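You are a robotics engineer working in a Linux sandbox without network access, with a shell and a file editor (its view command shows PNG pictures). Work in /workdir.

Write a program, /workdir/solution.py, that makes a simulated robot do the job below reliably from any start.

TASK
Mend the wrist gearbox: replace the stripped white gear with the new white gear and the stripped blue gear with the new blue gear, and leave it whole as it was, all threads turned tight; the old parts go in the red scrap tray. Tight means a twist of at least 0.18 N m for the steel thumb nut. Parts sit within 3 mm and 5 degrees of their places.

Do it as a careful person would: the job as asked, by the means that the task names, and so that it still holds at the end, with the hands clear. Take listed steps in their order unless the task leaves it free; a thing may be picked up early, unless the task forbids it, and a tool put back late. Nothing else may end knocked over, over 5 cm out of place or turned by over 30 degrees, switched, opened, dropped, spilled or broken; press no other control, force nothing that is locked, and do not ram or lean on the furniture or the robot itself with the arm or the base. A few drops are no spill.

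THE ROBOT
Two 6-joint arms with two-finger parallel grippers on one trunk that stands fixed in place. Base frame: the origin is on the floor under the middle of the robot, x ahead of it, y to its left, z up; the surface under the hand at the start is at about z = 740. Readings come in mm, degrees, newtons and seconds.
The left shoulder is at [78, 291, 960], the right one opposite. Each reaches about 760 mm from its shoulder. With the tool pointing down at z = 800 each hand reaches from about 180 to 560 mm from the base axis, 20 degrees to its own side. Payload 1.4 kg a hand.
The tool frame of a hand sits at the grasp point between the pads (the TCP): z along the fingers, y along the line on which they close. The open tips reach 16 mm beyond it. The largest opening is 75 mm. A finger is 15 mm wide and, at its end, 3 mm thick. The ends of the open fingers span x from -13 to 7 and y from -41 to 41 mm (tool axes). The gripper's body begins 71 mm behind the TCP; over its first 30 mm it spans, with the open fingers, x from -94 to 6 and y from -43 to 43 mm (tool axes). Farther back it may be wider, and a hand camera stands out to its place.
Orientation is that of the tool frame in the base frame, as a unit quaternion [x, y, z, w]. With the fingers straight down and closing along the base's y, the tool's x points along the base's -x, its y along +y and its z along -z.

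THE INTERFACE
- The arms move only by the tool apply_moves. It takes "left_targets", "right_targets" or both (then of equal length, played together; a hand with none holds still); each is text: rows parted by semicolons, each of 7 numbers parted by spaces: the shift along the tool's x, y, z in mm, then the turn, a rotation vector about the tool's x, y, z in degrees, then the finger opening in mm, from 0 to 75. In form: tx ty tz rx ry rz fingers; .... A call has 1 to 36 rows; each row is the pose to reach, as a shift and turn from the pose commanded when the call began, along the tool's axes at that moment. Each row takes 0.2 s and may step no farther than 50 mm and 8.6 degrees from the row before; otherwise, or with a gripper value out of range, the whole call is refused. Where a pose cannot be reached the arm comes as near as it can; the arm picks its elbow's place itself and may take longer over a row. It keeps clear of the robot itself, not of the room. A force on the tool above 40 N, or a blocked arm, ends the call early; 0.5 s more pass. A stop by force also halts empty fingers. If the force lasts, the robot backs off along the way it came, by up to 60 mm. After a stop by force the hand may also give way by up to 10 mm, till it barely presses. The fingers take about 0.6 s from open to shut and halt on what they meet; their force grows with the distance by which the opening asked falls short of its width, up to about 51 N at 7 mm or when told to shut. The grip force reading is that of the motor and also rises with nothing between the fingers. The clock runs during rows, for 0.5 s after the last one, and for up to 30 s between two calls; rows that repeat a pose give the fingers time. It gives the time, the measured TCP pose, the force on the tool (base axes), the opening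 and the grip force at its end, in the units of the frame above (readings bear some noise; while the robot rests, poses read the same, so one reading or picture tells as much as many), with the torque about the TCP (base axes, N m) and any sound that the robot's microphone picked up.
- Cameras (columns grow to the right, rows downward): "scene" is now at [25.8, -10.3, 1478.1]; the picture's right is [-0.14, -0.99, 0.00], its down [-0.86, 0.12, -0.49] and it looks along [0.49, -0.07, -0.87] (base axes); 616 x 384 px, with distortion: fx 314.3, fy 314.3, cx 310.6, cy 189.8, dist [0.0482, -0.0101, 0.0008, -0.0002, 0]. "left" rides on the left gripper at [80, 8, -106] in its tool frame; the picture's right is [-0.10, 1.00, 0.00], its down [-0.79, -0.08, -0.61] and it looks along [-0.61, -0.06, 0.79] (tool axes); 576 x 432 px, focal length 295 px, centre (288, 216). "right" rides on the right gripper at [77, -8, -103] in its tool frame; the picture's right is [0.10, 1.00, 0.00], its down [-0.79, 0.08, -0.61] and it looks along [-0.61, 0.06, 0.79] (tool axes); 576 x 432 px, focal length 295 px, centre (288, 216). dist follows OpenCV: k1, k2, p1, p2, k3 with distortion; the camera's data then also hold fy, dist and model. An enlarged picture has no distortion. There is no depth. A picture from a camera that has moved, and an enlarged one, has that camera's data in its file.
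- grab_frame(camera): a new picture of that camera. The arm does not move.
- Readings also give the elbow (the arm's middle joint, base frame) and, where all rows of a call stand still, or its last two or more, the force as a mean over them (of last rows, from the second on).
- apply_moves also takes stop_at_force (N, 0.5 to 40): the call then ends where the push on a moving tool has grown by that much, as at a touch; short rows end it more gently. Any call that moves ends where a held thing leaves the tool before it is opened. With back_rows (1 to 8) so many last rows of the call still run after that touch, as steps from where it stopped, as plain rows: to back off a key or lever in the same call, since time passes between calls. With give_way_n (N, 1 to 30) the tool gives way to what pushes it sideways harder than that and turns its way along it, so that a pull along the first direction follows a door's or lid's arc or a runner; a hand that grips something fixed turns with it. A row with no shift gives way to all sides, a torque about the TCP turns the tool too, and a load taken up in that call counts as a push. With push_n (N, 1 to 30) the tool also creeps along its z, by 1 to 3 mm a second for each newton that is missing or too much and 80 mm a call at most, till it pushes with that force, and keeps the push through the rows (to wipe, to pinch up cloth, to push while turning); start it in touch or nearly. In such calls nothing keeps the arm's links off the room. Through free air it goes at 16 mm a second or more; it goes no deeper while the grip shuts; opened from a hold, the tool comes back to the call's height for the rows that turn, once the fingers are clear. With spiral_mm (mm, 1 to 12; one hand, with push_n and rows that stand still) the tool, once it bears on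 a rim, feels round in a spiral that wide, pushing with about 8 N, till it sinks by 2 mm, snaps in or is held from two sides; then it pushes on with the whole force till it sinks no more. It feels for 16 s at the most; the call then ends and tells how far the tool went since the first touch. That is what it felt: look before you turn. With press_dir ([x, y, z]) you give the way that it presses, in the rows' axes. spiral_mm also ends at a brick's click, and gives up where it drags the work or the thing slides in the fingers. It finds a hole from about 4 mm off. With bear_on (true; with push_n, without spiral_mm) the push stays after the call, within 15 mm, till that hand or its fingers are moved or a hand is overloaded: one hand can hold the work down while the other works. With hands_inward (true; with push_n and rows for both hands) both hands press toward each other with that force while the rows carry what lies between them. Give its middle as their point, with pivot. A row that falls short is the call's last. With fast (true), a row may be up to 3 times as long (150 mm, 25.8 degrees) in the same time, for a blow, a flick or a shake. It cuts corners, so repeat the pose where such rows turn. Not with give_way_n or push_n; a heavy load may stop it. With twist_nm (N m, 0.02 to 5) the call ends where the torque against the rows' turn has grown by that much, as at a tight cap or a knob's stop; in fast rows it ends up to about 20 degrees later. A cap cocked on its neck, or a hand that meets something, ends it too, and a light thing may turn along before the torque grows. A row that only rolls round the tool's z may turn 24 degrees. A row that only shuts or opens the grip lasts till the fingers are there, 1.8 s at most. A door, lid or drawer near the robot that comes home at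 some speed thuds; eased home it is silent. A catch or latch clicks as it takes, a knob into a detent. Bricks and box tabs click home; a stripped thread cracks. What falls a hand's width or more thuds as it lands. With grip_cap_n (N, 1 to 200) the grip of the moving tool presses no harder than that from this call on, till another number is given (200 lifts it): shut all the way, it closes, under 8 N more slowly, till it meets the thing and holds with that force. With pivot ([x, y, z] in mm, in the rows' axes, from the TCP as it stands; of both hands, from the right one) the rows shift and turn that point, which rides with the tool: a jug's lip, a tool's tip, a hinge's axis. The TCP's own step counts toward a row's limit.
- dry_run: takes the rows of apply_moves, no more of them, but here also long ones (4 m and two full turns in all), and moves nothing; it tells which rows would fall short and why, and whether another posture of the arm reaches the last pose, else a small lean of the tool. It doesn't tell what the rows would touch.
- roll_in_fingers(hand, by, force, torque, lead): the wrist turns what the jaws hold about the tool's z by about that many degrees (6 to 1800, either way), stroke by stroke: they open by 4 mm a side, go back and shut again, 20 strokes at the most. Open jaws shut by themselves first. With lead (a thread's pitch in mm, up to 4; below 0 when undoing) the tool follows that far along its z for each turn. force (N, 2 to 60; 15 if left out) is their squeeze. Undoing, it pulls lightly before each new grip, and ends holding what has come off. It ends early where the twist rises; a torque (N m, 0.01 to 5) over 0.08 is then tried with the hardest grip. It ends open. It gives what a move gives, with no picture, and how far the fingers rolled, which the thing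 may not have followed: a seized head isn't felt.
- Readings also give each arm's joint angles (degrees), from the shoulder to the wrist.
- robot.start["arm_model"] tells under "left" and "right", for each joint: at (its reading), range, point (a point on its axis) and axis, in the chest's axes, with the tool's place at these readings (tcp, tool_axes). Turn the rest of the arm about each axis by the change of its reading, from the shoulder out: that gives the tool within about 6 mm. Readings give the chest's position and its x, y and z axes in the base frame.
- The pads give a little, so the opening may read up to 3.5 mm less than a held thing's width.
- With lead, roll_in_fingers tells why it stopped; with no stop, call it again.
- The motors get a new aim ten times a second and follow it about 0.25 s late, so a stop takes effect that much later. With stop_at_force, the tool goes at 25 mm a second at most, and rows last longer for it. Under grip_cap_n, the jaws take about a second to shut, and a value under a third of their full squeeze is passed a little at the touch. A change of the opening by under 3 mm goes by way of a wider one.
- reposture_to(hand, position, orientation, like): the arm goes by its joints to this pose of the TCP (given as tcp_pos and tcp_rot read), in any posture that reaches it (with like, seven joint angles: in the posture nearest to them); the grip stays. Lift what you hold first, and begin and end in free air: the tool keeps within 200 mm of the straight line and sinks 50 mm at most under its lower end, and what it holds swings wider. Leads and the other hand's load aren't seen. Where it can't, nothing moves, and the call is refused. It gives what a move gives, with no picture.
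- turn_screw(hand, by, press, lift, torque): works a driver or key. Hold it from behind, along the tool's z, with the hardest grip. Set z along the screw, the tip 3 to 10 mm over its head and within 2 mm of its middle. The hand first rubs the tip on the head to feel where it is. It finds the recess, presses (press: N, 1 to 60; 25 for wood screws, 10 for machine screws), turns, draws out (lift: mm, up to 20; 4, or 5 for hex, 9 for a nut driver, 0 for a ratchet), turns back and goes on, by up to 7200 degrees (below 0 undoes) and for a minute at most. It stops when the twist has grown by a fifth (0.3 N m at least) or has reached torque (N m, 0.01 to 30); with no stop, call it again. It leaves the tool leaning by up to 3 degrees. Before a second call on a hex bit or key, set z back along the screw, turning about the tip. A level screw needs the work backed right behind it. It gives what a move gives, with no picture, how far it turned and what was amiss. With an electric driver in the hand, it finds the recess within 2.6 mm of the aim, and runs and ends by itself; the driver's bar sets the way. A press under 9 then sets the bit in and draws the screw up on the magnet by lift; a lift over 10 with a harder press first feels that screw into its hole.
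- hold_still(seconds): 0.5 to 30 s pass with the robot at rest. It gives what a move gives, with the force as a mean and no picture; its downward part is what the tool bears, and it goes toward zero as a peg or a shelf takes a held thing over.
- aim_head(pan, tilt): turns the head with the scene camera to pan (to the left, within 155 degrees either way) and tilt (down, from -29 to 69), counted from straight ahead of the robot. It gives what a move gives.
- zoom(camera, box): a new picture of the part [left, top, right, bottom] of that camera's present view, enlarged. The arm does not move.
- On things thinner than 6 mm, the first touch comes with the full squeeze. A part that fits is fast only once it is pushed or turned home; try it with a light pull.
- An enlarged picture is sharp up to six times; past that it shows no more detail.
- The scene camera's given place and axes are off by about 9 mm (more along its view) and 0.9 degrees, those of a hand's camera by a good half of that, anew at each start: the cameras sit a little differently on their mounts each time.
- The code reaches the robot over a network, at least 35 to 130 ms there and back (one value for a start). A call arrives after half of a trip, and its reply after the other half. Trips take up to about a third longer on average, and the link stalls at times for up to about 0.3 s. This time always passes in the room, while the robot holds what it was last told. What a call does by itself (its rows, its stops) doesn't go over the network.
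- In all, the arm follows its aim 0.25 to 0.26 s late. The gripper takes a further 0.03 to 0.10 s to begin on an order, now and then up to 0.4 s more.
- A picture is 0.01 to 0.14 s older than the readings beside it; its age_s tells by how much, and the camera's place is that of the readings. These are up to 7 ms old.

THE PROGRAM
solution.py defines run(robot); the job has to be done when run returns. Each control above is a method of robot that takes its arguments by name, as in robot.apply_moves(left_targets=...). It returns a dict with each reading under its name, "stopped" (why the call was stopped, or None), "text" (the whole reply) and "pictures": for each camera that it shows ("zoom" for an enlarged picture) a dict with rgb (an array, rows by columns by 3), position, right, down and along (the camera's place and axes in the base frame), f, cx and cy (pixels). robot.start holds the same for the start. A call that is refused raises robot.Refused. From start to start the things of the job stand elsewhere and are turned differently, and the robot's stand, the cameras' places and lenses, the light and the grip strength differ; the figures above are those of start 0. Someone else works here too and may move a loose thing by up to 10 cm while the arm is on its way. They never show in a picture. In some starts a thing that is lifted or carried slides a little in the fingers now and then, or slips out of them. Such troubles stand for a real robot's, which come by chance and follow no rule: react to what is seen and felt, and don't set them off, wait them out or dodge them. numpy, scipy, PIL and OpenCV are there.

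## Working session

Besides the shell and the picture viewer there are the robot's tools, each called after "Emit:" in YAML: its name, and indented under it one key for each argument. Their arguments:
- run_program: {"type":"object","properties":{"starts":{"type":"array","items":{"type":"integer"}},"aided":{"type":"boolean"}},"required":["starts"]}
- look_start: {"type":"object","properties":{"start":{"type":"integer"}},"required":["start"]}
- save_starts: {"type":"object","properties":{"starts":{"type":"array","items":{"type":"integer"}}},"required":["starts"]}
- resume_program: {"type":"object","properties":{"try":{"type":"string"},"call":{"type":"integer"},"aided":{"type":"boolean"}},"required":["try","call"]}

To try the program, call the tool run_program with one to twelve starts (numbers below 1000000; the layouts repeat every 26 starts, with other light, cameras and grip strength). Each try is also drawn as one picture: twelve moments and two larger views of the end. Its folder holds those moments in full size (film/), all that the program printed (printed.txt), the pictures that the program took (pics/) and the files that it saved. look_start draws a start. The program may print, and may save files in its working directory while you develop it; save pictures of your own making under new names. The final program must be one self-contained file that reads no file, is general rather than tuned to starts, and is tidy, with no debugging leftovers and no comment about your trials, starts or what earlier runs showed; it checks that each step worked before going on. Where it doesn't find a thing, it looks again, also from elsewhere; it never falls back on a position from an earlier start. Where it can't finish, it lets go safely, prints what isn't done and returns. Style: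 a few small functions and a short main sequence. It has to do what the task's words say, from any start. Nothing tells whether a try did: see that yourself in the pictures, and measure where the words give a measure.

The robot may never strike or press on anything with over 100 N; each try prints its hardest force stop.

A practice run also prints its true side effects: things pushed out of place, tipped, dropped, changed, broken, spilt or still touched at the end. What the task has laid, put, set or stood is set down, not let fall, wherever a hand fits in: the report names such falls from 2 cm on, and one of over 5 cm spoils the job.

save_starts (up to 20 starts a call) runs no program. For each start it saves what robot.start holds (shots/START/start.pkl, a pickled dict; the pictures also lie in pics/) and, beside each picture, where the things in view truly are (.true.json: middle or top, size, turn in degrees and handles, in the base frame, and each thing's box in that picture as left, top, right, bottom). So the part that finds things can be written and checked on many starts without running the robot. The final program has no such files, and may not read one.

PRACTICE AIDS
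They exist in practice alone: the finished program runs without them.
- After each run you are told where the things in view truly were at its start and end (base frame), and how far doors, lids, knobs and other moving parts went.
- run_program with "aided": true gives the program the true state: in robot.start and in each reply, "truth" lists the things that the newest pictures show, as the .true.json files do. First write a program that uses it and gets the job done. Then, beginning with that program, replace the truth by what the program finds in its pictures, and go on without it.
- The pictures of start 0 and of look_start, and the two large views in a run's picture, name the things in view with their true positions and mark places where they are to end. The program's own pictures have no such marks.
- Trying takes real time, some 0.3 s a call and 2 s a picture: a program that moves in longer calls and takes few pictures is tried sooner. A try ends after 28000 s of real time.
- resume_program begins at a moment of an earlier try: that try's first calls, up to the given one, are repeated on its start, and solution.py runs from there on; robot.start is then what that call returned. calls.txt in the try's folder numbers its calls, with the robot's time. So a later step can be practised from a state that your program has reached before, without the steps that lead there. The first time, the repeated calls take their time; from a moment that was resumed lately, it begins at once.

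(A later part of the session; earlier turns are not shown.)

Emit:
run_program:
  starts: [0]
  aided: true

```text
start 0: the program ran to its end; ended at 5 s after 10 calls; force stops 0; side effects: none; picture: runs/005_start0/film.png
truly, at the start (base frame, mm): white gear middle [495.0, 230.0, 759.0], turned -79.0 degrees; blue gear middle [401.0, 212.0, 755.0], turned -150.0 degrees; brass gear middle [490.0, 18.0, 809.0], turned -90.0 degrees; bearing bar middle [490.0, 50.0, 824.0], turned -90.0 degrees; steel thumb nut middle [490.0, 138.0, 835.0], turned -90.0 degrees; steel thumb nut middle [490.0, -38.0, 835.0], turned -90.0 degrees; stripped white gear middle [490.0, 82.0, 800.0], turned -90.0 degrees; stripped blue gear middle [490.0, 50.0, 804.0], turned -90.0 degrees; red scrap tray top [490.0, -240.0, 744.0], turned -90.0 degrees; red scrap tray middle [490.0, -240.0, 754.0], turned -90.0 degrees; leaflet middle [683.0, 128.0, 873.0], turned -99.0 degrees
truly, at the end (base frame, mm): white gear middle [495.0, 230.0, 759.0], turned -79.0 degrees; blue gear middle [401.0, 212.0, 755.0], turned -150.0 degrees; brass gear middle [490.0, 18.0, 809.0], turned -90.0 degrees; bearing bar middle [490.0, 50.0, 824.0], turned -90.0 degrees; steel thumb nut middle [490.0, 138.0, 835.0], turned -90.0 degrees; steel thumb nut middle [490.0, -38.0, 835.0], turned -90.0 degrees; stripped white gear middle [490.0, 82.0, 800.0], turned -90.0 degrees; stripped blue gear middle [490.0, 50.0, 804.0], turned -90.0 degrees; red scrap tray top [490.0, -240.0, 744.0], turned -90.0 degrees; red scrap tray middle [490.0, -240.0, 754.0], turned -90.0 degrees
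g': 75.1, 'left_finger_force': 0.1, 'left_joint angles': [27.1, 8.9, 0.0, 90.4, 80.7, 89.8, 26.8], 'left_elbow': [114.0, 272.1, 1221.1], 'right_tcp_pos': [260.5, -83.0, 1000.2], 'right_tcp_rot': [-0.001, 1.0, -0.001, 0.0], 'right_ft_force': [-0.6, -0.9, -0.1], 'right_moment': [-0.01, 0.01, 0.02], 'right_opening': 75.1, 'right_finger_force': 0.1, 'right_joint angles': [41.6, 12.2, 0.0, 86.4, 81.4, 90.1, 41.5], 'right_elbow': [117.1, -250.0, 1218.1], 'chest position': [-0.0, -0.1, 960.1], 'chest axes': [[1.0, 0.0, 0.0], [0.0, 1.0, 0.0], [0.0, 0.0, 1.0]], 'head pan, tilt': [-8.2, 60.3], 'truth': [{'name': 'white gear', 'centre': [495.0, 230.0, 759.0], 'size': [48.0, 48.0, 38.0], 'yaw': -79.0, 'tilt': 0, 'foot_top_z': [740.0, 778.0]}, {'name': 'blue gear', 'centre': [401.0, 212.0, 755.0], 'size': [48.0, 48.0, 29.0], 'yaw': -150.0, 'tilt': 0, 'foot_top_z': [740.0, 769.0]}, {'name': 'brass gear', 'centre': [490.0, 18.0, 809.0], 'size': [48.0, 48.0, 20.0], 'yaw': -90.0, 'tilt': 0, 'foot_top_z': [799.0, 819.0]}, {'name': 'bearing bar', 'centre': [490.0, 50.0, 824.0], 'size': [204.0, 30.0, 8.0], 'yaw': -90.0, 'tilt': 0, 'foot_top_z': [820.0, 828.0]}, {'name': 'steel thumb nut', 'centre': [490.0, 138.0, 835.0], 'size': [26.0, 26.0, 15.0], 'yaw': -90.0, 'tilt': 0, 'foot_top_z': [828.0, 843.0]}, {'name': 'steel thumb nut', 'centre': [490.0, -38.0, 835.0], 'size': [26.0, 26.0, 15.0], 'yaw': -90.0, 'tilt': 0, 'foot_top_z': [828.0, 843.0]}, {'name': 'stripped white gear', 'centre': [490.0, 82.0, 800.0], 'size': [48.0, 48.0, 38.0], 'yaw': -90.0, 'tilt': 0, 'foot_top_z': [781.0, 819.0]}, {'name': 'stripped blue gear', 'centre': [490.0, 50.0, 804.0], 'size': [48.0, 48.0, 29.0], 'yaw': -90.0, 'tilt': 0, 'foot_top_z': [790.0, 819.0]}, {'name': 'red scrap tray', 'top': [490.0, -240.0, 744.0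], 'size': [140.0, 100.0], 'yaw': -90.0}, {'name': 'red scrap tray', 'centre': [490.0, -240.0, 754.0], 'size': [150.0, 110.0, 28.0], 'yaw': -90.0, 'tilt': 0, 'foot_top_z': [740.0, 768.0]}, {'name': 'leaflet', 'centre': [683.0, 128.0, 873.0], 'size': [420.0, 193.0, 265.0], 'yaw': -99.0, 'tilt': 0, 'foot_top_z': [740.0, 1005.0]}]}
taken dict_keys(['stopped', 'text', 'taken', 'truth', 'pictures'])
2.97 times; it has an f, cx and cy of its own {'position': array([  40.5,   12.1, 1495.3]), 'right': array([ 0.1384, -0.9904,  0.    ]), 'down': array([-0.7364, -0.1029, -0.6686]), 'along': array([ 0.6622,  0.0925, -0.7436]), 'f': 933.1, 'cx': 335.9, 'cy': 265.6, 'age_s': 0.105, 'rgb': (385, 616, 3)}
```

```bash
cd /workdir; ls -R runs/005_start0; cat runs/005_start0/calls.txt
```

```text
runs/005_start0:
calls.txt
film
film.png
pics
printed.txt
solution.py

runs/005_start0/film:
00_0s.png
01_0s.png
02_0s.png
03_5s.png
04_5s.png
05_5s.png
06_5s.png
07_5s.png
08_5s.png
09_5s.png
10_5s.png
11_5s.png

runs/005_start0/pics:
000_left.json
000_left.png
000_right.json
000_right.png
000_scene.json
000_scene.png
004_scene.json
004_scene.png
005_zoom.json
005_zoom.png
006_zoom.json
006_zoom.png
007_zoom.json
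007_zoom.png
008_zoom.json
008_zoom.png
009_zoom.json
009_zoom.png
010_zoom.json
010_zoom.png
1 1.5 s reposture_to
2 3.1 s reposture_to
3 4.4 s aim_head
4 4.6 s grab_frame
5 4.7 s zoom
6 4.8 s zoom
7 5.0 s zoom
8 5.1 s zoom
9 5.2 s zoom
10 5.3 s zoom
```

View /workdir/runs/005_start0/pics/005_zoom.png

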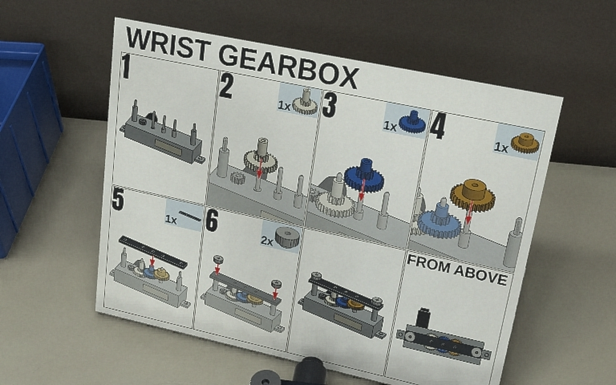

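View /workdir/runs/005_start0/pics/010_zoom.png

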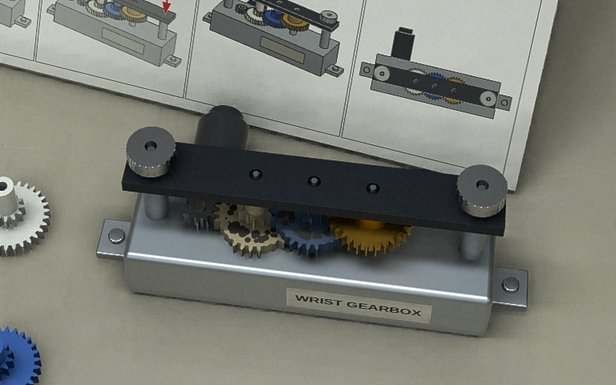

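View /workdir/runs/005_start0/film.png

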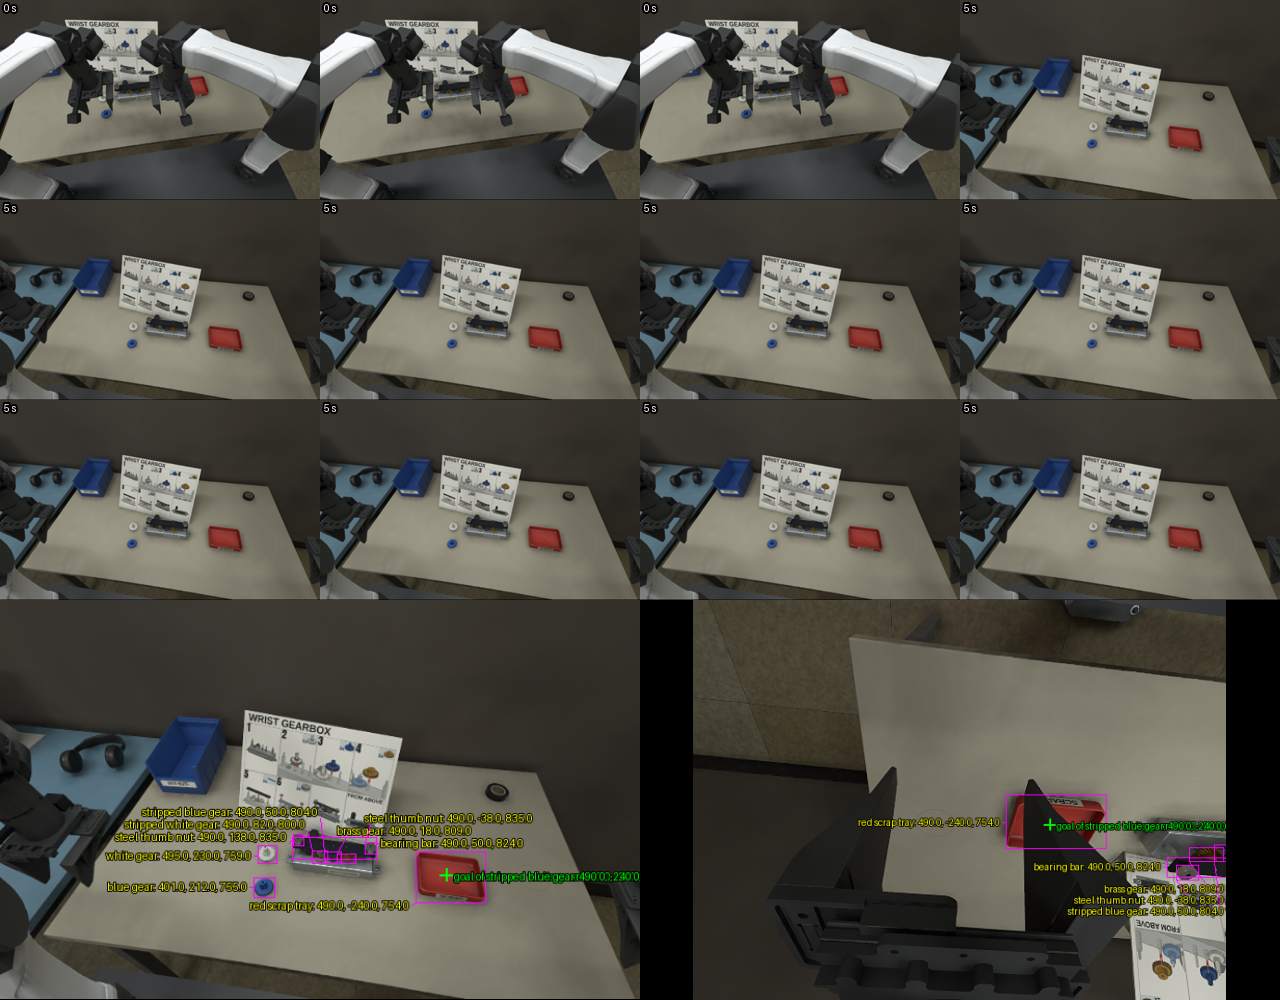

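```bash
cd /workdir; cat > dev/tile.py <<'E'
import sys
from PIL import Image, ImageDraw
def tile(files,out,cols=2,scale=1.0,label=True):
    ims=[Image.open(f).convert('RGB') if isinstance(f,str) else Image.fromarray(f) for f in files]
    ims=[i.resize((int(i.width*scale),int(i.height*scale)),Image.LANCZOS) for i in ims]
    w=max(i.width for i in ims);h=max(i.height for i in ims)
    rows=(len(ims)+cols-1)//cols
    o=Image.new('RGB',(w*cols,h*rows))
    for k,i in enumerate(ims):
        if label and isinstance(files[k],str):
            ImageDraw.Draw(i).text((2,2),'/'.join(files[k].split('/')[-3::2]),fill=(255,255,0))
        o.paste(i,((k%cols)*w,(k//cols)*h))
    o.save(out)
if __name__=='__main__':
    tile(sys.argv[4:],sys.argv[1],int(sys.argv[2]),float(sys.argv[3]))
E
P=runs/005_start0/pics; python3 dev/tile.py dev/t.png 2 1.2 $P/006_zoom.png $P/008_zoom.png $P/007_zoom.png $P/009_zoom.png
```

```text
(no output)
```

View /workdir/dev/t.png

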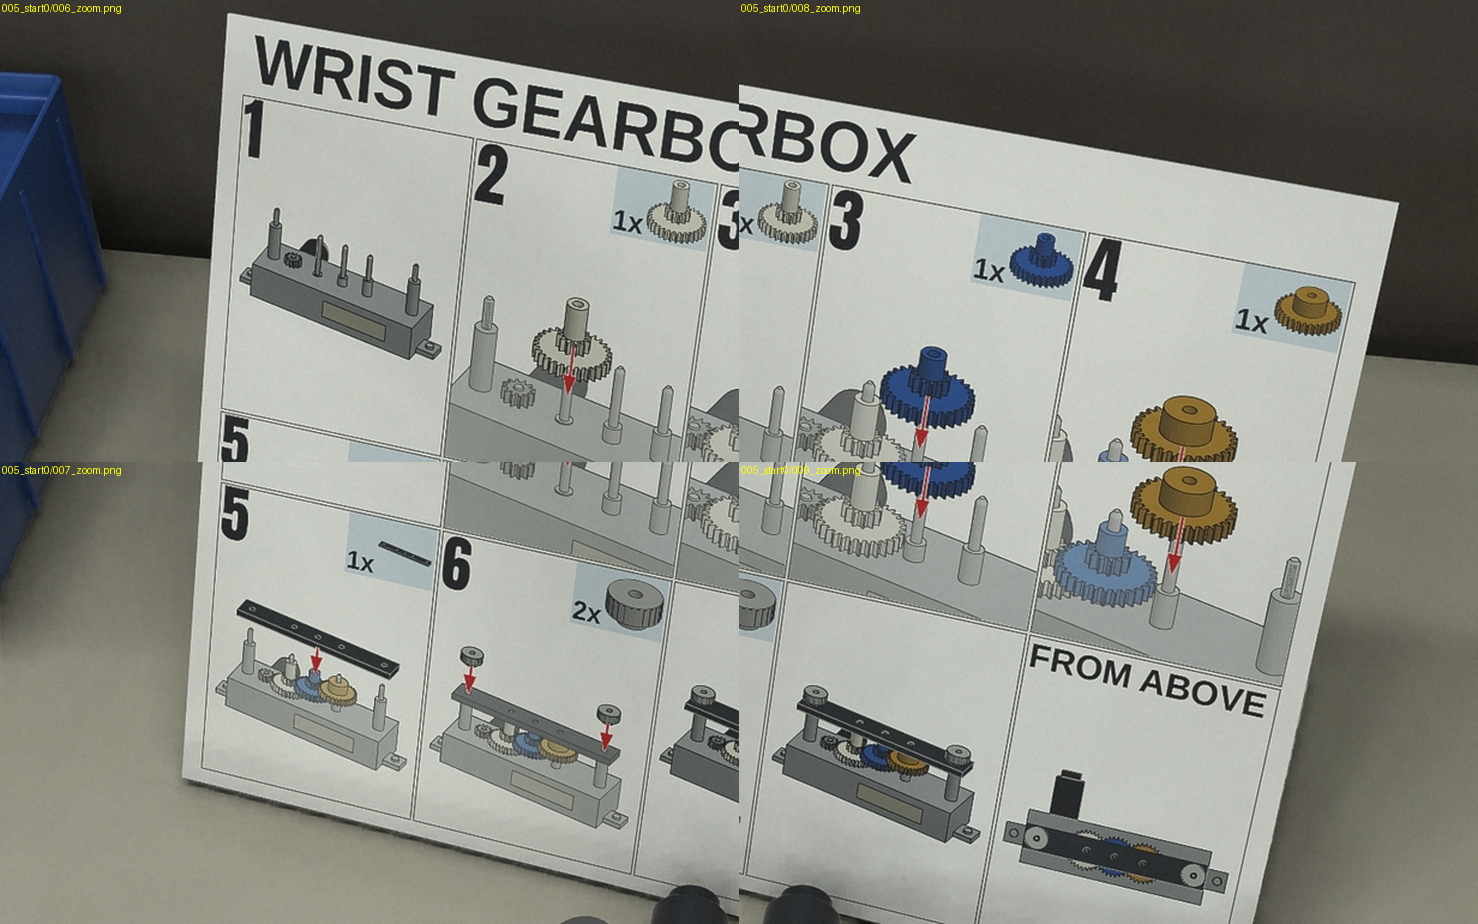

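```bash
cd /workdir; cat > dev/kin.py <<'E'
import numpy as np, pickle
from scipy.spatial.transform import Rotation as Rot
from scipy.optimize import least_squares
IDX=[0,1,3,4,5,6]
def rv(v): return Rot.from_rotvec(v).as_matrix()
class Kin:
    def __init__(s,m,chest=(0,0,960)):
        s.at=np.array(m['at'])[IDX]; s.rng=np.array(m['range'])[IDX]
        s.pt=np.array(m['point'])[IDX]+chest; s.ax=np.array(m['axis'])[IDX]; s.ax/=np.linalg.norm(s.ax,axis=1)[:,None]
        s.tcp=np.array(m['tcp'])+chest; s.R=Rot.from_matrix(np.array(m['tool_axes']).T).as_matrix()
    def fk(s,q,jac=False):
        R=np.eye(3);t=np.zeros(3);A=[];P=[]
        Rs=rv(s.ax*np.radians(np.asarray(q)-s.at)[:,None])
        for i in range(6):
            A.append(R@s.ax[i]);P.append(R@s.pt[i]+t)
            t=t+R@(s.pt[i]-Rs[i]@s.pt[i]);R=R@Rs[i]
        p=R@s.tcp+t
        if jac:
            A=np.array(A);P=np.array(P)
            return p,R@s.R,np.vstack([np.cross(A,p-P).T,A.T]),P
        return p,R@s.R
    def ik(s,p,R,q0=None):
        q=np.array(s.at if q0 is None else q0,float)
        for i in range(60):
            pp,RR,J,_=s.fk(q,True)
            e=np.r_[p-pp,200*Rot.from_matrix(R@RR.T).as_rotvec()]
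            if np.linalg.norm(e)<0.05: break
            J=J*np.array([1,1,1,200,200,200])[:,None]
            d=np.degrees(np.linalg.solve(J.T@J+25*np.eye(6),J.T@e))
            d*=min(1,15/np.abs(d).max())
            q=np.clip(q+d,s.rng[:,0],s.rng[:,1])
        return q,np.linalg.norm(e)
DOWN=np.diag([-1.,1,-1])
def ori(yaw,tilt=0):
    "yaw: heading of the tool's -x; tilt: fingers lean toward that heading"
    return rv([0,0,np.radians(yaw)])@rv([0,-np.radians(tilt),0])@DOWN
def load(s=0):
    d=pickle.load(open(f'/workdir/shots/{s}/start.pkl','rb'))
    return {h:Kin(d['arm_model'][h]) for h in ('left','right')}
if __name__=='__main__':
    K=load()
    np.set_printoptions(precision=0,suppress=True,linewidth=200)
    for y in (138,82,50,18,-12,-38,-70):
      for z in (835,900):
        print('y',y,'z',z)
        for tilt in (0,10,20,30):
            s=''
            for yaw in range(-150,121,15):
                q,e=K['left'].ik(np.array([490,y,z]),ori(yaw,tilt))
                s+=f'{q[2]:4.0f}' if e<1 else '   .'
            print(f'  {tilt:3d}',s)
    print('     ',''.join(f'{y:4d}' for y in range(-150,121,15)))
E
python3 dev/kin.py
```

```text
y 138 z 835
    0    .  77  73  67  62  57  52  48  46  45  47  51  55  61  66  71  76   .   .
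   10    .  70  70  70  70  70  69  69  69  69  69  69  70  70  70  70  70   .   .
   20    .  61  66  71  76  80  83  85  87  87  86  84  81  77  72  67  62   .   .
   30    .   .  61  71  81  89  95  99 101 101 100  96  91  83  74  63   .   .   .
y 138 z 900
    0    .  68  62  56  50  43  35   .   .   .   .  33  41  48  55  61  67   .   .
   10    .  59  59  59  59  58  58  58  58  58  58  58  58  59  59  59  59   .   .
   20    .   .  54  60  66  70  74  76  78  78  77  75  71  67  62  56  50   .   .
   30    .   .   .  61  72  80  87  91  93  94  92  88  82  74  64  52   .   .   .
y 82 z 835
    0    .  65  59  53  45  37  27   .   .   .  23  33  42  50  57  63  68   .   .
   10    .  59  59  58  58  58  58  58  58  58  58  58  58  58  59  59  59   .   .
   20    .  50  56  63  68  72  75  77  78  78  76  74  70  65  59  53   .   .   .
   30    .   .  53  66  76  84  89  93  94  94  91  86  79  70  58  44   .   .   .
y 82 z 900
    0    .  54  46  36   .   .   .   .   .   .   .   .   .  31  43  51  58   .   .
   10    .  45  45  44  44  44  44  44  44  44  44  44  44  44  45  45  45   .   .
   20    .   .  42  50  57  62  65  68  69  68  66  63  59  53  45   .   .   .   .
   30    .   .   .  54  66  75  81  85  86  86  83  78  70  60  45   .   .   .   .
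y 50 z 835
    0   62  56  48  39  24   .   .   .   .   .   .   .  25  39  48  56  62   .   .
   10    .  49  49  49  48  48  48  48  48  48  48  48  48  49  49  49   .   .   .
   20    .  39  48  55  61  66  69  71  72  71  69  66  61  55  48  39   .   .   .
   30    .   .  46  60  71  79  85  88  89  88  85  79  71  60  45   .   .   .   .
y 50 z 900
    0   50  41   .   .   .   .   .   .   .   .   .   .   .   .   .  42  50   .   .
   10    .   .   .  28  27  27  27  26  26  26  27  27  28  28   .   .   .   .   .
   20    .   .   .  40  48  54  58  61  61  61  58  54  48  40   .   .   .   .   .
   30    .   .   .  48  61  70  76  80  81  80  76  70  61  47   .   .   .   .   .
y 18 z 835
    0   51  42  29   .   .   .   .   .   .   .   .   .   .   .  36  46   .   .   .
   10   34  34  34  33  33  32  32  32  32  32  32  32  33  33  34  34   .   .   .
   20    .   .  35  45  53  58  61  63  64  63  60  56  50  42  29   .   .   .   .
   30    .   .  34  53  65  74  79  82  83  81  77  70  61  46   .   .   .   .   .
y 18 z 900
    0   33   .   .   .   .   .   .   .   .   .   .   .   .   .   .   .   .   .   .
   10    .   .   .   .   .   .   .   .   .   .   .   .   .   .   .   .   .   .   .
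   20    .   .   .   .  36  44  49  51  52  50  47  41  31   .   .   .   .   .   .
   30    .   .   .  38  54  64  70  74  74  72  68  60  48  24   .   .   .   .   .
y -12 z 835
    0   34   .   .   .   .   .   .   .   .   .   .   .   .   .   .  31   .   .   .
   10    .   .   .   .   .   .   .   .   .   .   .   .   .   .   .   .   .   .   .
   20    .   .   .  30  41  48  52  54  54  52  49  43  33   .   .   .   .   .   .
   30    .   .   .  44  58  67  73  76  76  74  69  60  48  19   .   .   .   .   .
y -12 z 900
    0    .   .   .   .   .   .   .   .   .   .   .   .   .   .   .   .   .   .   .
   10    .   .   .   .   .   .   .   .   .   .   .   .   .   .   .   .   .   .   .
   20    .   .   .   .   .  27  35  38  39  36  29   .   .   .   .   .   .   .   .
   30    .   .   .  14  45  57  63  66  67  64  58  48  27   .   .   .   .   .   .
y -38 z 835
    0    .   .   .   .   .   .   .   .   .   .   .   .   .   .   .   .   .   .   .
   10    .   .   .   .   .   .   .   .   .   .   .   .   .   .   .   .   .   .   .
   20    .   .   .   .  20  34  40  43  43  40  34  16   .   .   .   .   .   .   .
   30    .   .   .  31  50  60  66  69  69  66  60  49  28   .   .   .   .   .   .
y -38 z 900
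    0    .   .   .   .   .   .   .   .   .   .   .   .   .   .   .   .   .   .   .
   10    .   .   .   .   .   .   .   .   .   .   .   .   .   .   .   .   .   .   .
   20    .   .   .   .   .   .   .   .   .   .   .   .   .   .   .   .   .   .   .
   30    .   .   .   .  33  48  56  59  59  55  47  31   .   .   .   .   .   .   .
y -70 z 835
    0    .   .   .   .   .   .   .   .   .   .   .   .   .   .   .   .   .   .   .
   10    .   .   .   .   .   .   .   .   .   .   .   .   .   .   .   .   .   .   .
   20    .   .   .   .   .   .   .   .   .   .   .   .   .   .   .   .   .   .   .
   30    .   .   .   .  36  49  56  59  58  54  45  23   .   .   .   .   .   .   .
y -70 z 900
    0    .   .   .   .   .   .   .   .   .   .   .   .   .   .   .   .   .   .   .
   10    .   .   .   .   .   .   .   .   .   .   .   .   .   .   .   .   .   .   .
   20    .   .   .   .   .   .   .   .   .   .   .   .   .   .   .   .   .   .   .
   30    .   .   .   .   .  32  43  46  45  39  19   .   .   .   .   .   .   .   .
      -150-135-120-105 -90 -75 -60 -45 -30 -15   0  15  30  45  60  75  90 105 120
```

```bash
cd /workdir; cat > dev/base.py <<'E'
import numpy as np, pickle, time
from scipy.spatial.transform import Rotation as Rot
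from kin import *
np.set_printoptions(precision=2,suppress=True,linewidth=200)
class Arm:
    def __init__(s,robot,hand):
        s.robot=robot;s.hand=hand;s.r=robot.start;s.grip=75
        s.kin=load()[hand]
    def get(s,k): return np.array(s.r[s.hand+'_'+k])
    @property
    def p(s): return s.get('tcp_pos')
    @property
    def R(s): return Rot.from_quat(s.get('tcp_rot')).as_matrix()
    def show(s,tag=''):
        print(tag,'t',s.r['clock'],'p',s.p,'F',s.get('ft_force'),'M',s.get('moment'),'open',s.get('opening'),s.get('finger_force'),'q',s.get('joint angles')[IDX],'stop',s.r['stopped'],flush=True)
    def rows(s,rows,**kw):
        txt='; '.join(' '.join(f'{x:.2f}' for x in r) for r in rows)
        s.r=s.robot.apply_moves(**{s.hand+'_targets':txt},**kw)
        return s.r
    def shift(s,d,w=(0,0,0),grip=None,step=30,n=1,rest=0,**kw):
        if grip is not None: s.grip=grip
        d=s.R.T@np.array(d,float);w=s.R.T@np.array(w,float)
        n=int(max(n,np.ceil(np.linalg.norm(d)/step),np.ceil(np.linalg.norm(w)/8)))
        return s.rows([[*(d*min(1,k/n)),*(w*min(1,k/n)),s.grip] for k in range(1,n+1+rest)],**kw)
    def to(s,p,R=None,**kw):
        w=np.zeros(3) if R is None else Rot.from_matrix(R@s.R.T).as_rotvec(degrees=True)
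        return s.shift(np.array(p)-s.p,w,**kw)
    def repost(s,p,R):
        s.r=s.robot.reposture_to(hand=s.hand,position=list(map(float,p)),orientation=list(Rot.from_matrix(R).as_quat()))
def proj(p,P):
    d=np.array(P,float)-p['position']
    z=d@p['along']
    return np.stack([p['cx']+p['f']*(d@p['right'])/z, p['cy']+p['f']*(d@p['down'])/z],-1)
def zoomat(robot,cam,pic,P,mag):
    h,w=pic['rgb'].shape[:2];u,v=proj(pic,P);a=w/mag/2;b=h/mag/2
    u=np.clip(u,a,w-a);v=np.clip(v,b,h-b)
    return robot.zoom(camera=cam,box=[int(u-a),int(v-b),int(u+a),int(v+b)])['pictures']['zoom']
E
cat > solution.py <<'E'
import sys,os,time
sys.path.insert(0,'/workdir/dev')
from base import *
def run(robot):
    print(os.getcwd())
    L=Arm(robot,'left');Rr=Arm(robot,'right')
    Rr.repost([250,-420,1000],ori(0))
    robot.aim_head(pan=6,tilt=55)
    t=time.time()
    for p,R in [([430,50,900],ori(0,20)),([480,50,870],ori(0,25)),([480,130,870],ori(0,25)),([480,-30,870],ori(0,25)),([480,50,870],ori(-45,25)),([480,50,870],ori(40,25))]:
        r=L.to(p,R);L.show('to');print(time.time()-t,r['pictures'].keys())
        print(Rot.from_matrix(R@L.R.T).as_rotvec(degrees=True))
        r=L.to(p,R);L.show('to')
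        print(Rot.from_matrix(R@L.R.T).as_rotvec(degrees=True))
        pic=robot.grab_frame(camera='left')['pictures']['left'];print(time.time()-t)
        zoomat(robot,'left',pic,[490,p[1],815],2);print(time.time()-t)
    print(r['text'])
    L.to([480,50,870],ori(0,25))
    for g in (40,15,0):
        L.shift([0,0,0],grip=g);L.show('grip')
        pic=robot.grab_frame(camera='left')['pictures']['left']
    zoomat(robot,'left',pic,L.p,4)
    L.shift([0,0,0],grip=30)
    sc=robot.grab_frame(camera='scene')['pictures']['scene']
    zoomat(robot,'scene',sc,L.p+[-30,0,30],4)
    Rr.repost([400,-200,900],ori(80,50));Rr.show()
    pic=robot.grab_frame(camera='right')['pictures']['right']
    zoomat(robot,'right',pic,L.p+[-30,0,30],2)
E
```

```text
(no output)
```

Emit:
run_program:
  starts: [0]
  aided: true

```text
start 0: the program ran to its end; ended at 28 s after 40 calls; force stops 0; side effects: none; picture: runs/006_start0/film.png
truly, at the start (base frame, mm): white gear middle [495.0, 230.0, 759.0], turned -79.0 degrees; blue gear middle [401.0, 212.0, 755.0], turned -150.0 degrees; brass gear middle [490.0, 18.0, 809.0], turned -90.0 degrees; bearing bar middle [490.0, 50.0, 824.0], turned -90.0 degrees; steel thumb nut middle [490.0, 138.0, 835.0], turned -90.0 degrees; steel thumb nut middle [490.0, -38.0, 835.0], turned -90.0 degrees; stripped white gear middle [490.0, 82.0, 800.0], turned -90.0 degrees; stripped blue gear middle [490.0, 50.0, 804.0], turned -90.0 degrees; red scrap tray top [490.0, -240.0, 744.0], turned -90.0 degrees; red scrap tray middle [490.0, -240.0, 754.0], turned -90.0 degrees; leaflet middle [683.0, 128.0, 873.0], turned -99.0 degrees
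truly, at the end (base frame, mm): white gear middle [495.0, 230.0, 759.0], turned -79.0 degrees; blue gear middle [401.0, 212.0, 755.0], turned -150.0 degrees; brass gear middle [490.0, 18.0, 809.0], turned -90.0 degrees; bearing bar middle [490.0, 50.0, 824.0], turned -90.0 degrees; steel thumb nut middle [490.0, 138.0, 835.0], turned -90.0 degrees; steel thumb nut middle [490.0, -38.0, 835.0], turned -90.0 degrees; stripped white gear middle [490.0, 82.0, 800.0], turned -90.0 degrees; stripped blue gear middle [490.0, 50.0, 804.0], turned -90.0 degrees; red scrap tray top [490.0, -240.0, 744.0], turned -90.0 degrees; red scrap tray middle [490.0, -240.0, 754.0], turned -90.0 degrees; leaflet middle [683.0, 128.0, 873.0], turned -99.0 degrees

10.619338989257812
to t 12.3 p [479.8 -29.2 871. ] F [-6.5  3.9 -1.4] M [-0.04  0.   -0.08] open 75.1 0.0 q [ 40.2  53.5  51.8  54.9 105.8  37.3] stop None
12.156141519546509 dict_keys([])
[0.09 0.07 0.14]
to t 13.1 p [480.7 -30.  869.8] F [-3.4  2.6  0.1] M [ 0.    0.   -0.02] open 75.1 0.1 q [ 40.2  53.9  51.4  54.9 105.8  37.3] stop None
[0.09 0.18 0.14]
13.72106647491455
14.426865816116333
to t 15.4 p [480.8  50.8 867.9] F [-4.1  2.7 -0.9] M [-0.02 -0.07  0.04] open 75.1 0.1 q [ 29.7  39.   78.5  38.7  83.7 -13.8] stop None
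15.882031202316284 dict_keys([])
[-0.19 -0.31 -0.2 ]
to t 16.2 p [480.7  50.2 870.3] F [ 1.7  0.3 -0.6] M [-0.03  0.01  0.02] open 75.1 0.0 q [ 29.8  38.8  78.3  39.   83.7 -13.8] stop None
[-0.21 -0.3  -0.1 ]
18.277559995651245
19.008042573928833
to t 19.2 p [479.6  49.1 871.7] F [-5.5  4.9 -1.8] M [-0.02 -0.04 -0.05] open 75.1 0.0 q [ 34.3  48.2  60.5  63.6 114.   72.6] stop None
21.079988956451416 dict_keys([])
[0.31 0.41 0.23]
to t 20.1 p [479.6  49.9 869.1] F [-3.   2.5  0.2] M [ 0.01  0.02 -0.01] open 75.1 0.0 q [ 34.2  48.9  59.8  64.1 113.9  72.5] stop None
[ 0.04 -0.17  0.11]
23.384883880615234
24.216373443603516
clock: 20.1
left_tcp_pos: [479.6, 49.9, 869.1]
left_tcp_rot: [-0.333, 0.918, 0.074, 0.202]
left_ft_force: [-3.0, 2.5, 0.2]
left_moment: [0.01, 0.02, -0.01]
left_opening: 75.1
left_finger_force: 0.0
left_joint angles: [34.2, 48.9, 0.0, 59.8, 64.1, 113.9, 72.5]
left_elbow: [241.0, 177.1, 1133.1]
right_tcp_pos: [250.2, -421.2, 999.9]
right_tcp_rot: [0.001, 1.0, -0.003, 0.001]
right_ft_force: [0.2, 0.3, 0.5]
right_moment: [-0.06, -0.06, -0.02]
right_opening: 75.1
right_finger_force: 0.1
right_joint angles: [-27.1, -1.9, 0.0, 102.0, 79.7, 90.4, -27.0]
right_elbow: [70.1, -305.0, 1224.3]
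left joints allow a turn about the tool's z of: [200.0, -40.0]
chest position: [-0.0, -0.1, 960.1]
chest axes: [[1.0, 0.0, 0.0], [0.0, 1.0, 0.0], [0.0, 0.0, 1.0]]
head pan, tilt: [6.1, 54.9]
grip t 23.1 p [479.7  50.8 869.6] F [-0.5 -0.3  0.8] M [-0.01 -0.01  0.  ] open 40.0 0.1 q [ 32.8  39.9  76.4  42.4 103.8  30.3] stop None
grip t 24.2 p [478.9  51.2 868.4] F [ 2.8 -0.8  0. ] M [ 0.01 -0.03  0.03] open 14.9 0.0 q [ 32.7  39.7  76.9  42.  103.5  30.4] stop None
grip t 25.4 p [480.   50.7 870.6] F [-0.2 -0.2  0.6] M [-0.01 -0.03 -0.01] open 0.0 39.1 q [ 32.7  39.9  76.3  42.5 103.5  30.3] stop None
 t 28.1 p [ 401.  -200.7  901.1] F [-0.5 -0.2  2. ] M [-0.03  0.   -0.03] open 75.1 0.0 q [  0.4  12.6 115.3  39.9  41.3 -74. ] stop None
```

```bash
cd /workdir; head -24 runs/006_start0/printed.txt; P=runs/006_start0/pics; ls $P | grep png | tr '\n' ' '; python3 dev/tile.py dev/t.png 3 1 $(ls $P/*.png | sed -n 4,9p);  python3 dev/tile.py dev/t2.png 3 1 $(ls $P/*.png | sed -n '16,24p')
```

```text
/workdir/runs/006_start0
to t 5.0 p [429.3  49.5 900.3] F [ 4.  -1.6 -0.1] M [ 0.03  0.06 -0.04] open 75.1 0.1 q [ 35.2  32.9  79.7  51.  101.3  33.6] stop None
1.2114768028259277 dict_keys([])
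[ 0.   -0.19  0.  ]
to t 5.9 p [429.2  49.9 899.4] F [ 1.4 -1.1 -0.4] M [0.   0.02 0.04] open 75.1 0.0 q [ 35.2  32.9  79.9  50.7 101.3  33.6] stop None
[ 0.   -0.19  0.  ]
3.739537000656128
4.513936519622803
to t 7.1 p [481.8  50.4 868.6] F [-3.3  1.7  0.1] M [ 0.01  0.07 -0.01] open 75.1 0.0 q [ 32.6  40.1  76.2  42.  103.3  30.3] stop None
5.121002197265625 dict_keys([])
[ 0.07  0.18 -0.34]
to t 7.9 p [480.9  50.3 868.9] F [ 2.3 -1.6  0.3] M [0.01 0.   0.03] open 75.1 0.1 q [ 32.6  40.   76.5  42.  103.1  30. ] stop None
[0.09 0.07 0.14]
6.505406141281128
7.241165399551392
to t 9.3 p [477.6 129.1 872.5] F [ 3.7 -2.4 -0.3] M [ 0.02 -0.01  0.04] open 75.1 0.0 q [23.8 30.5 91.2 35.1 99.9 21.7] stop None
8.06054949760437 dict_keys([])
[-0.02  0.07  0.11]
to t 10.2 p [479.3 129.8 871.5] F [-2.9  1.4 -0.5] M [0.   0.   0.07] open 75.1 0.0 q [ 23.7  30.9  90.9  35.1 100.   21.7] stop None
[-0.09  0.07 -0.14]
9.927597284317017
10.619338989257812
to t 12.3 p [479.8 -29.2 871. ] F [-6.5  3.9 -1.4] M [-0.04  0.   -0.08] open 75.1 0.0 q [ 40.2  53.5  51.8  54.9 105.8  37.3] stop None
12.156141519546509 dict_keys([])
000_left.png 000_right.png 000_scene.png 006_left.png 007_zoom.png 010_left.png 011_zoom.png 015_left.png 016_zoom.png 019_left.png 020_zoom.png 024_left.png 025_zoom.png 028_left.png 029_zoom.png 033_left.png 035_left.png 037_left.png 038_zoom.png 040_scene.png 041_zoom.png 043_right.png 044_zoom.png 
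```

View /workdir/dev/t.png

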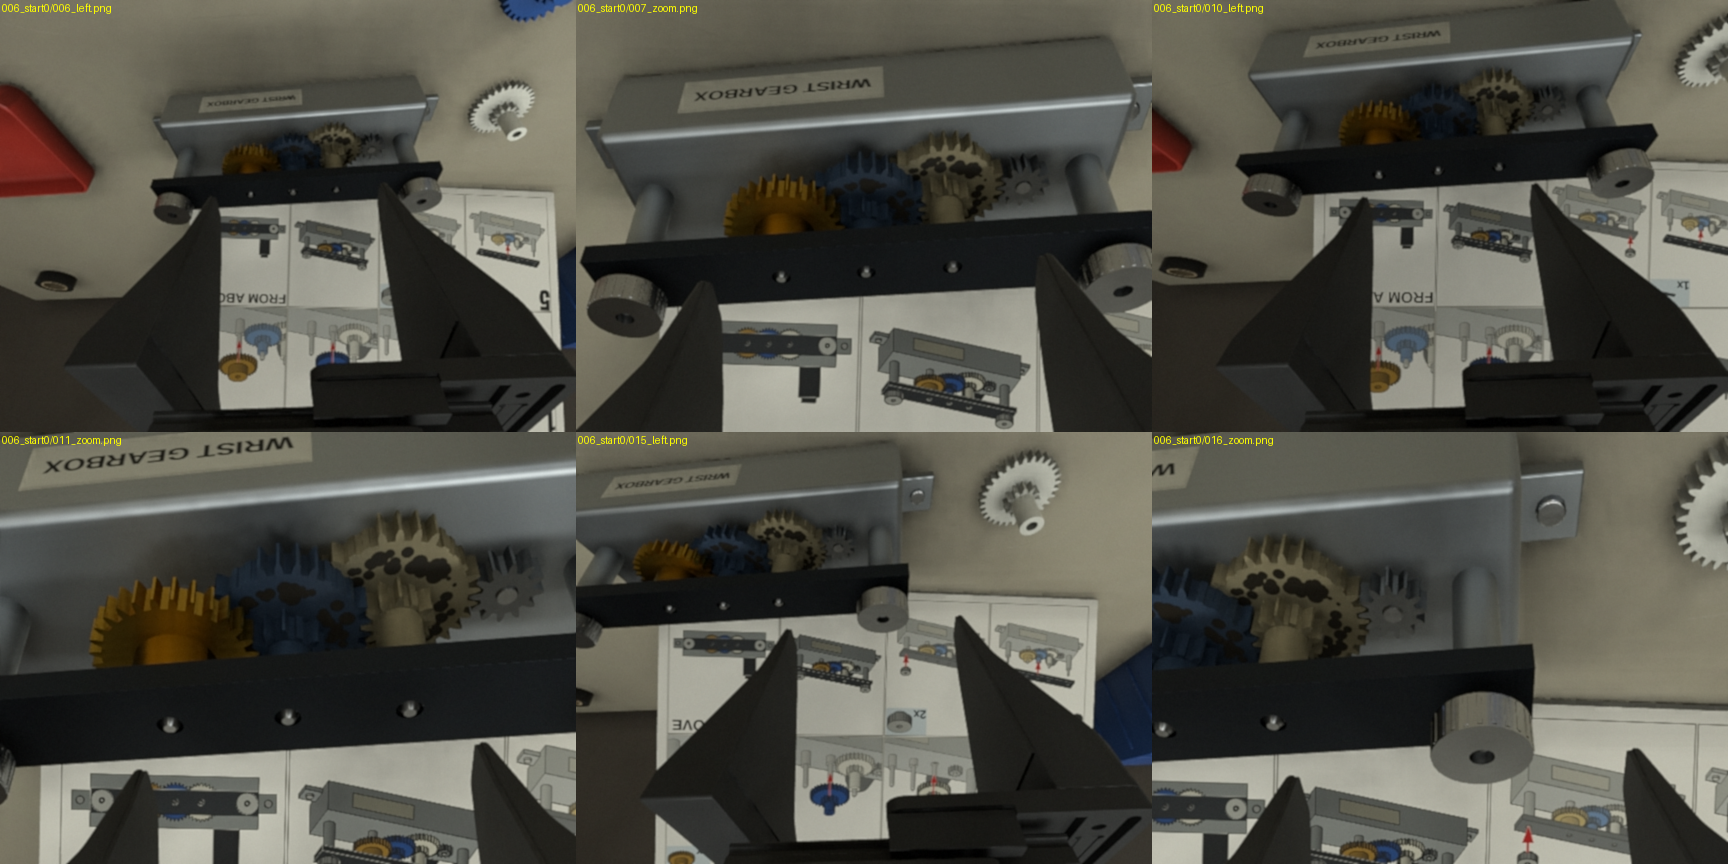

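View /workdir/dev/t2.png

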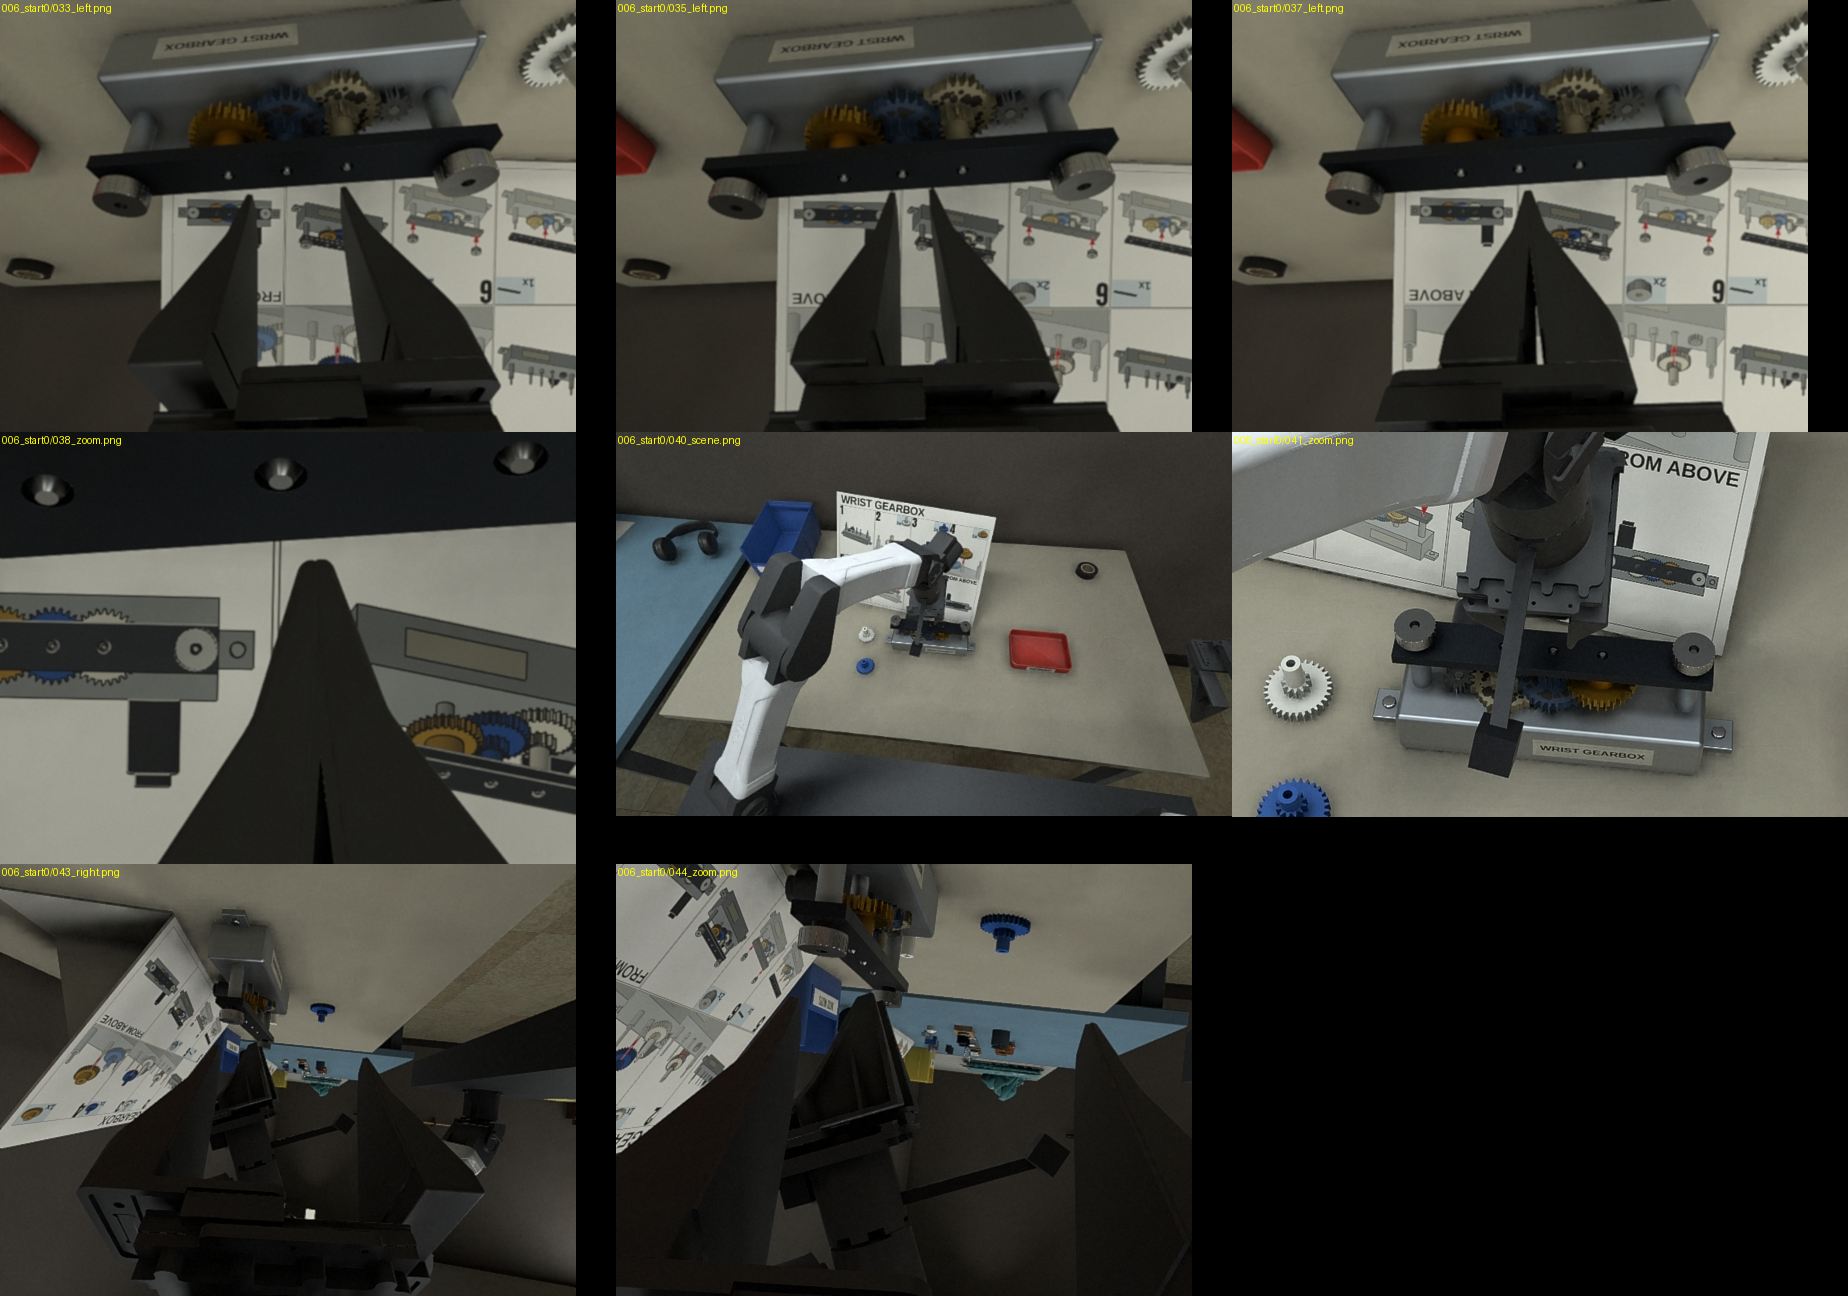

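```bash
cd /workdir; cat > dev/geo.py <<'E'
import numpy as np, json, cv2
from PIL import Image
from scipy.spatial.transform import Rotation as Rot
from scipy.optimize import least_squares
np.set_printoptions(precision=2,suppress=True,linewidth=200)
def loadpic(path):
    d=json.load(open(path[:-4]+'.json'))
    d={k:(np.array(v) if isinstance(v,list) else v) for k,v in d.items()}
    d['rgb']=np.array(Image.open(path).convert('RGB'))
    return d
def camRt(p):
    return Rot.from_matrix(np.array([p['right'],p['down'],p['along']]).T).as_matrix(),np.array(p['position'],float)
def prj(p,R,t,P):
    c=(np.asarray(P,float)-t)@R
    return c[...,:2]/c[...,2:]*p['f']+[p['cx'],p['cy']]
def grid(path,box,scale,out,step=10):
    im=np.array(Image.open(path).convert('RGB'))
    l,t,r,b=box
    im=(255*(im[t:b,l:r]/255.)**0.6).astype(np.uint8)
    im=cv2.resize(im,None,fx=scale,fy=scale,interpolation=cv2.INTER_CUBIC)
    for u in range((l//step+1)*step,r,step):
        x=int((u-l)*scale);cv2.line(im,(x,0),(x,8),(255,255,0));
        if u%(step*2)==0: cv2.putText(im,str(u),(x-12,20),0,0.35,(255,255,0))
    for v in range((t//step+1)*step,b,step):
        y=int((v-t)*scale);cv2.line(im,(0,y),(8,y),(255,255,0));cv2.putText(im,str(v),(10,y+4),0,0.35,(255,255,0))
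    Image.fromarray(im).save(out)
E
python3 -c "
import sys;sys.path.insert(0,'dev')
from geo import *
grid('runs/005_start0/pics/010_zoom.png',(80,90,550,350),3,'dev/t.png')
grid('runs/006_start0/pics/016_zoom.png',(200,0,480,380),3,'dev/t2.png')
"
```

```text
(no output)
```

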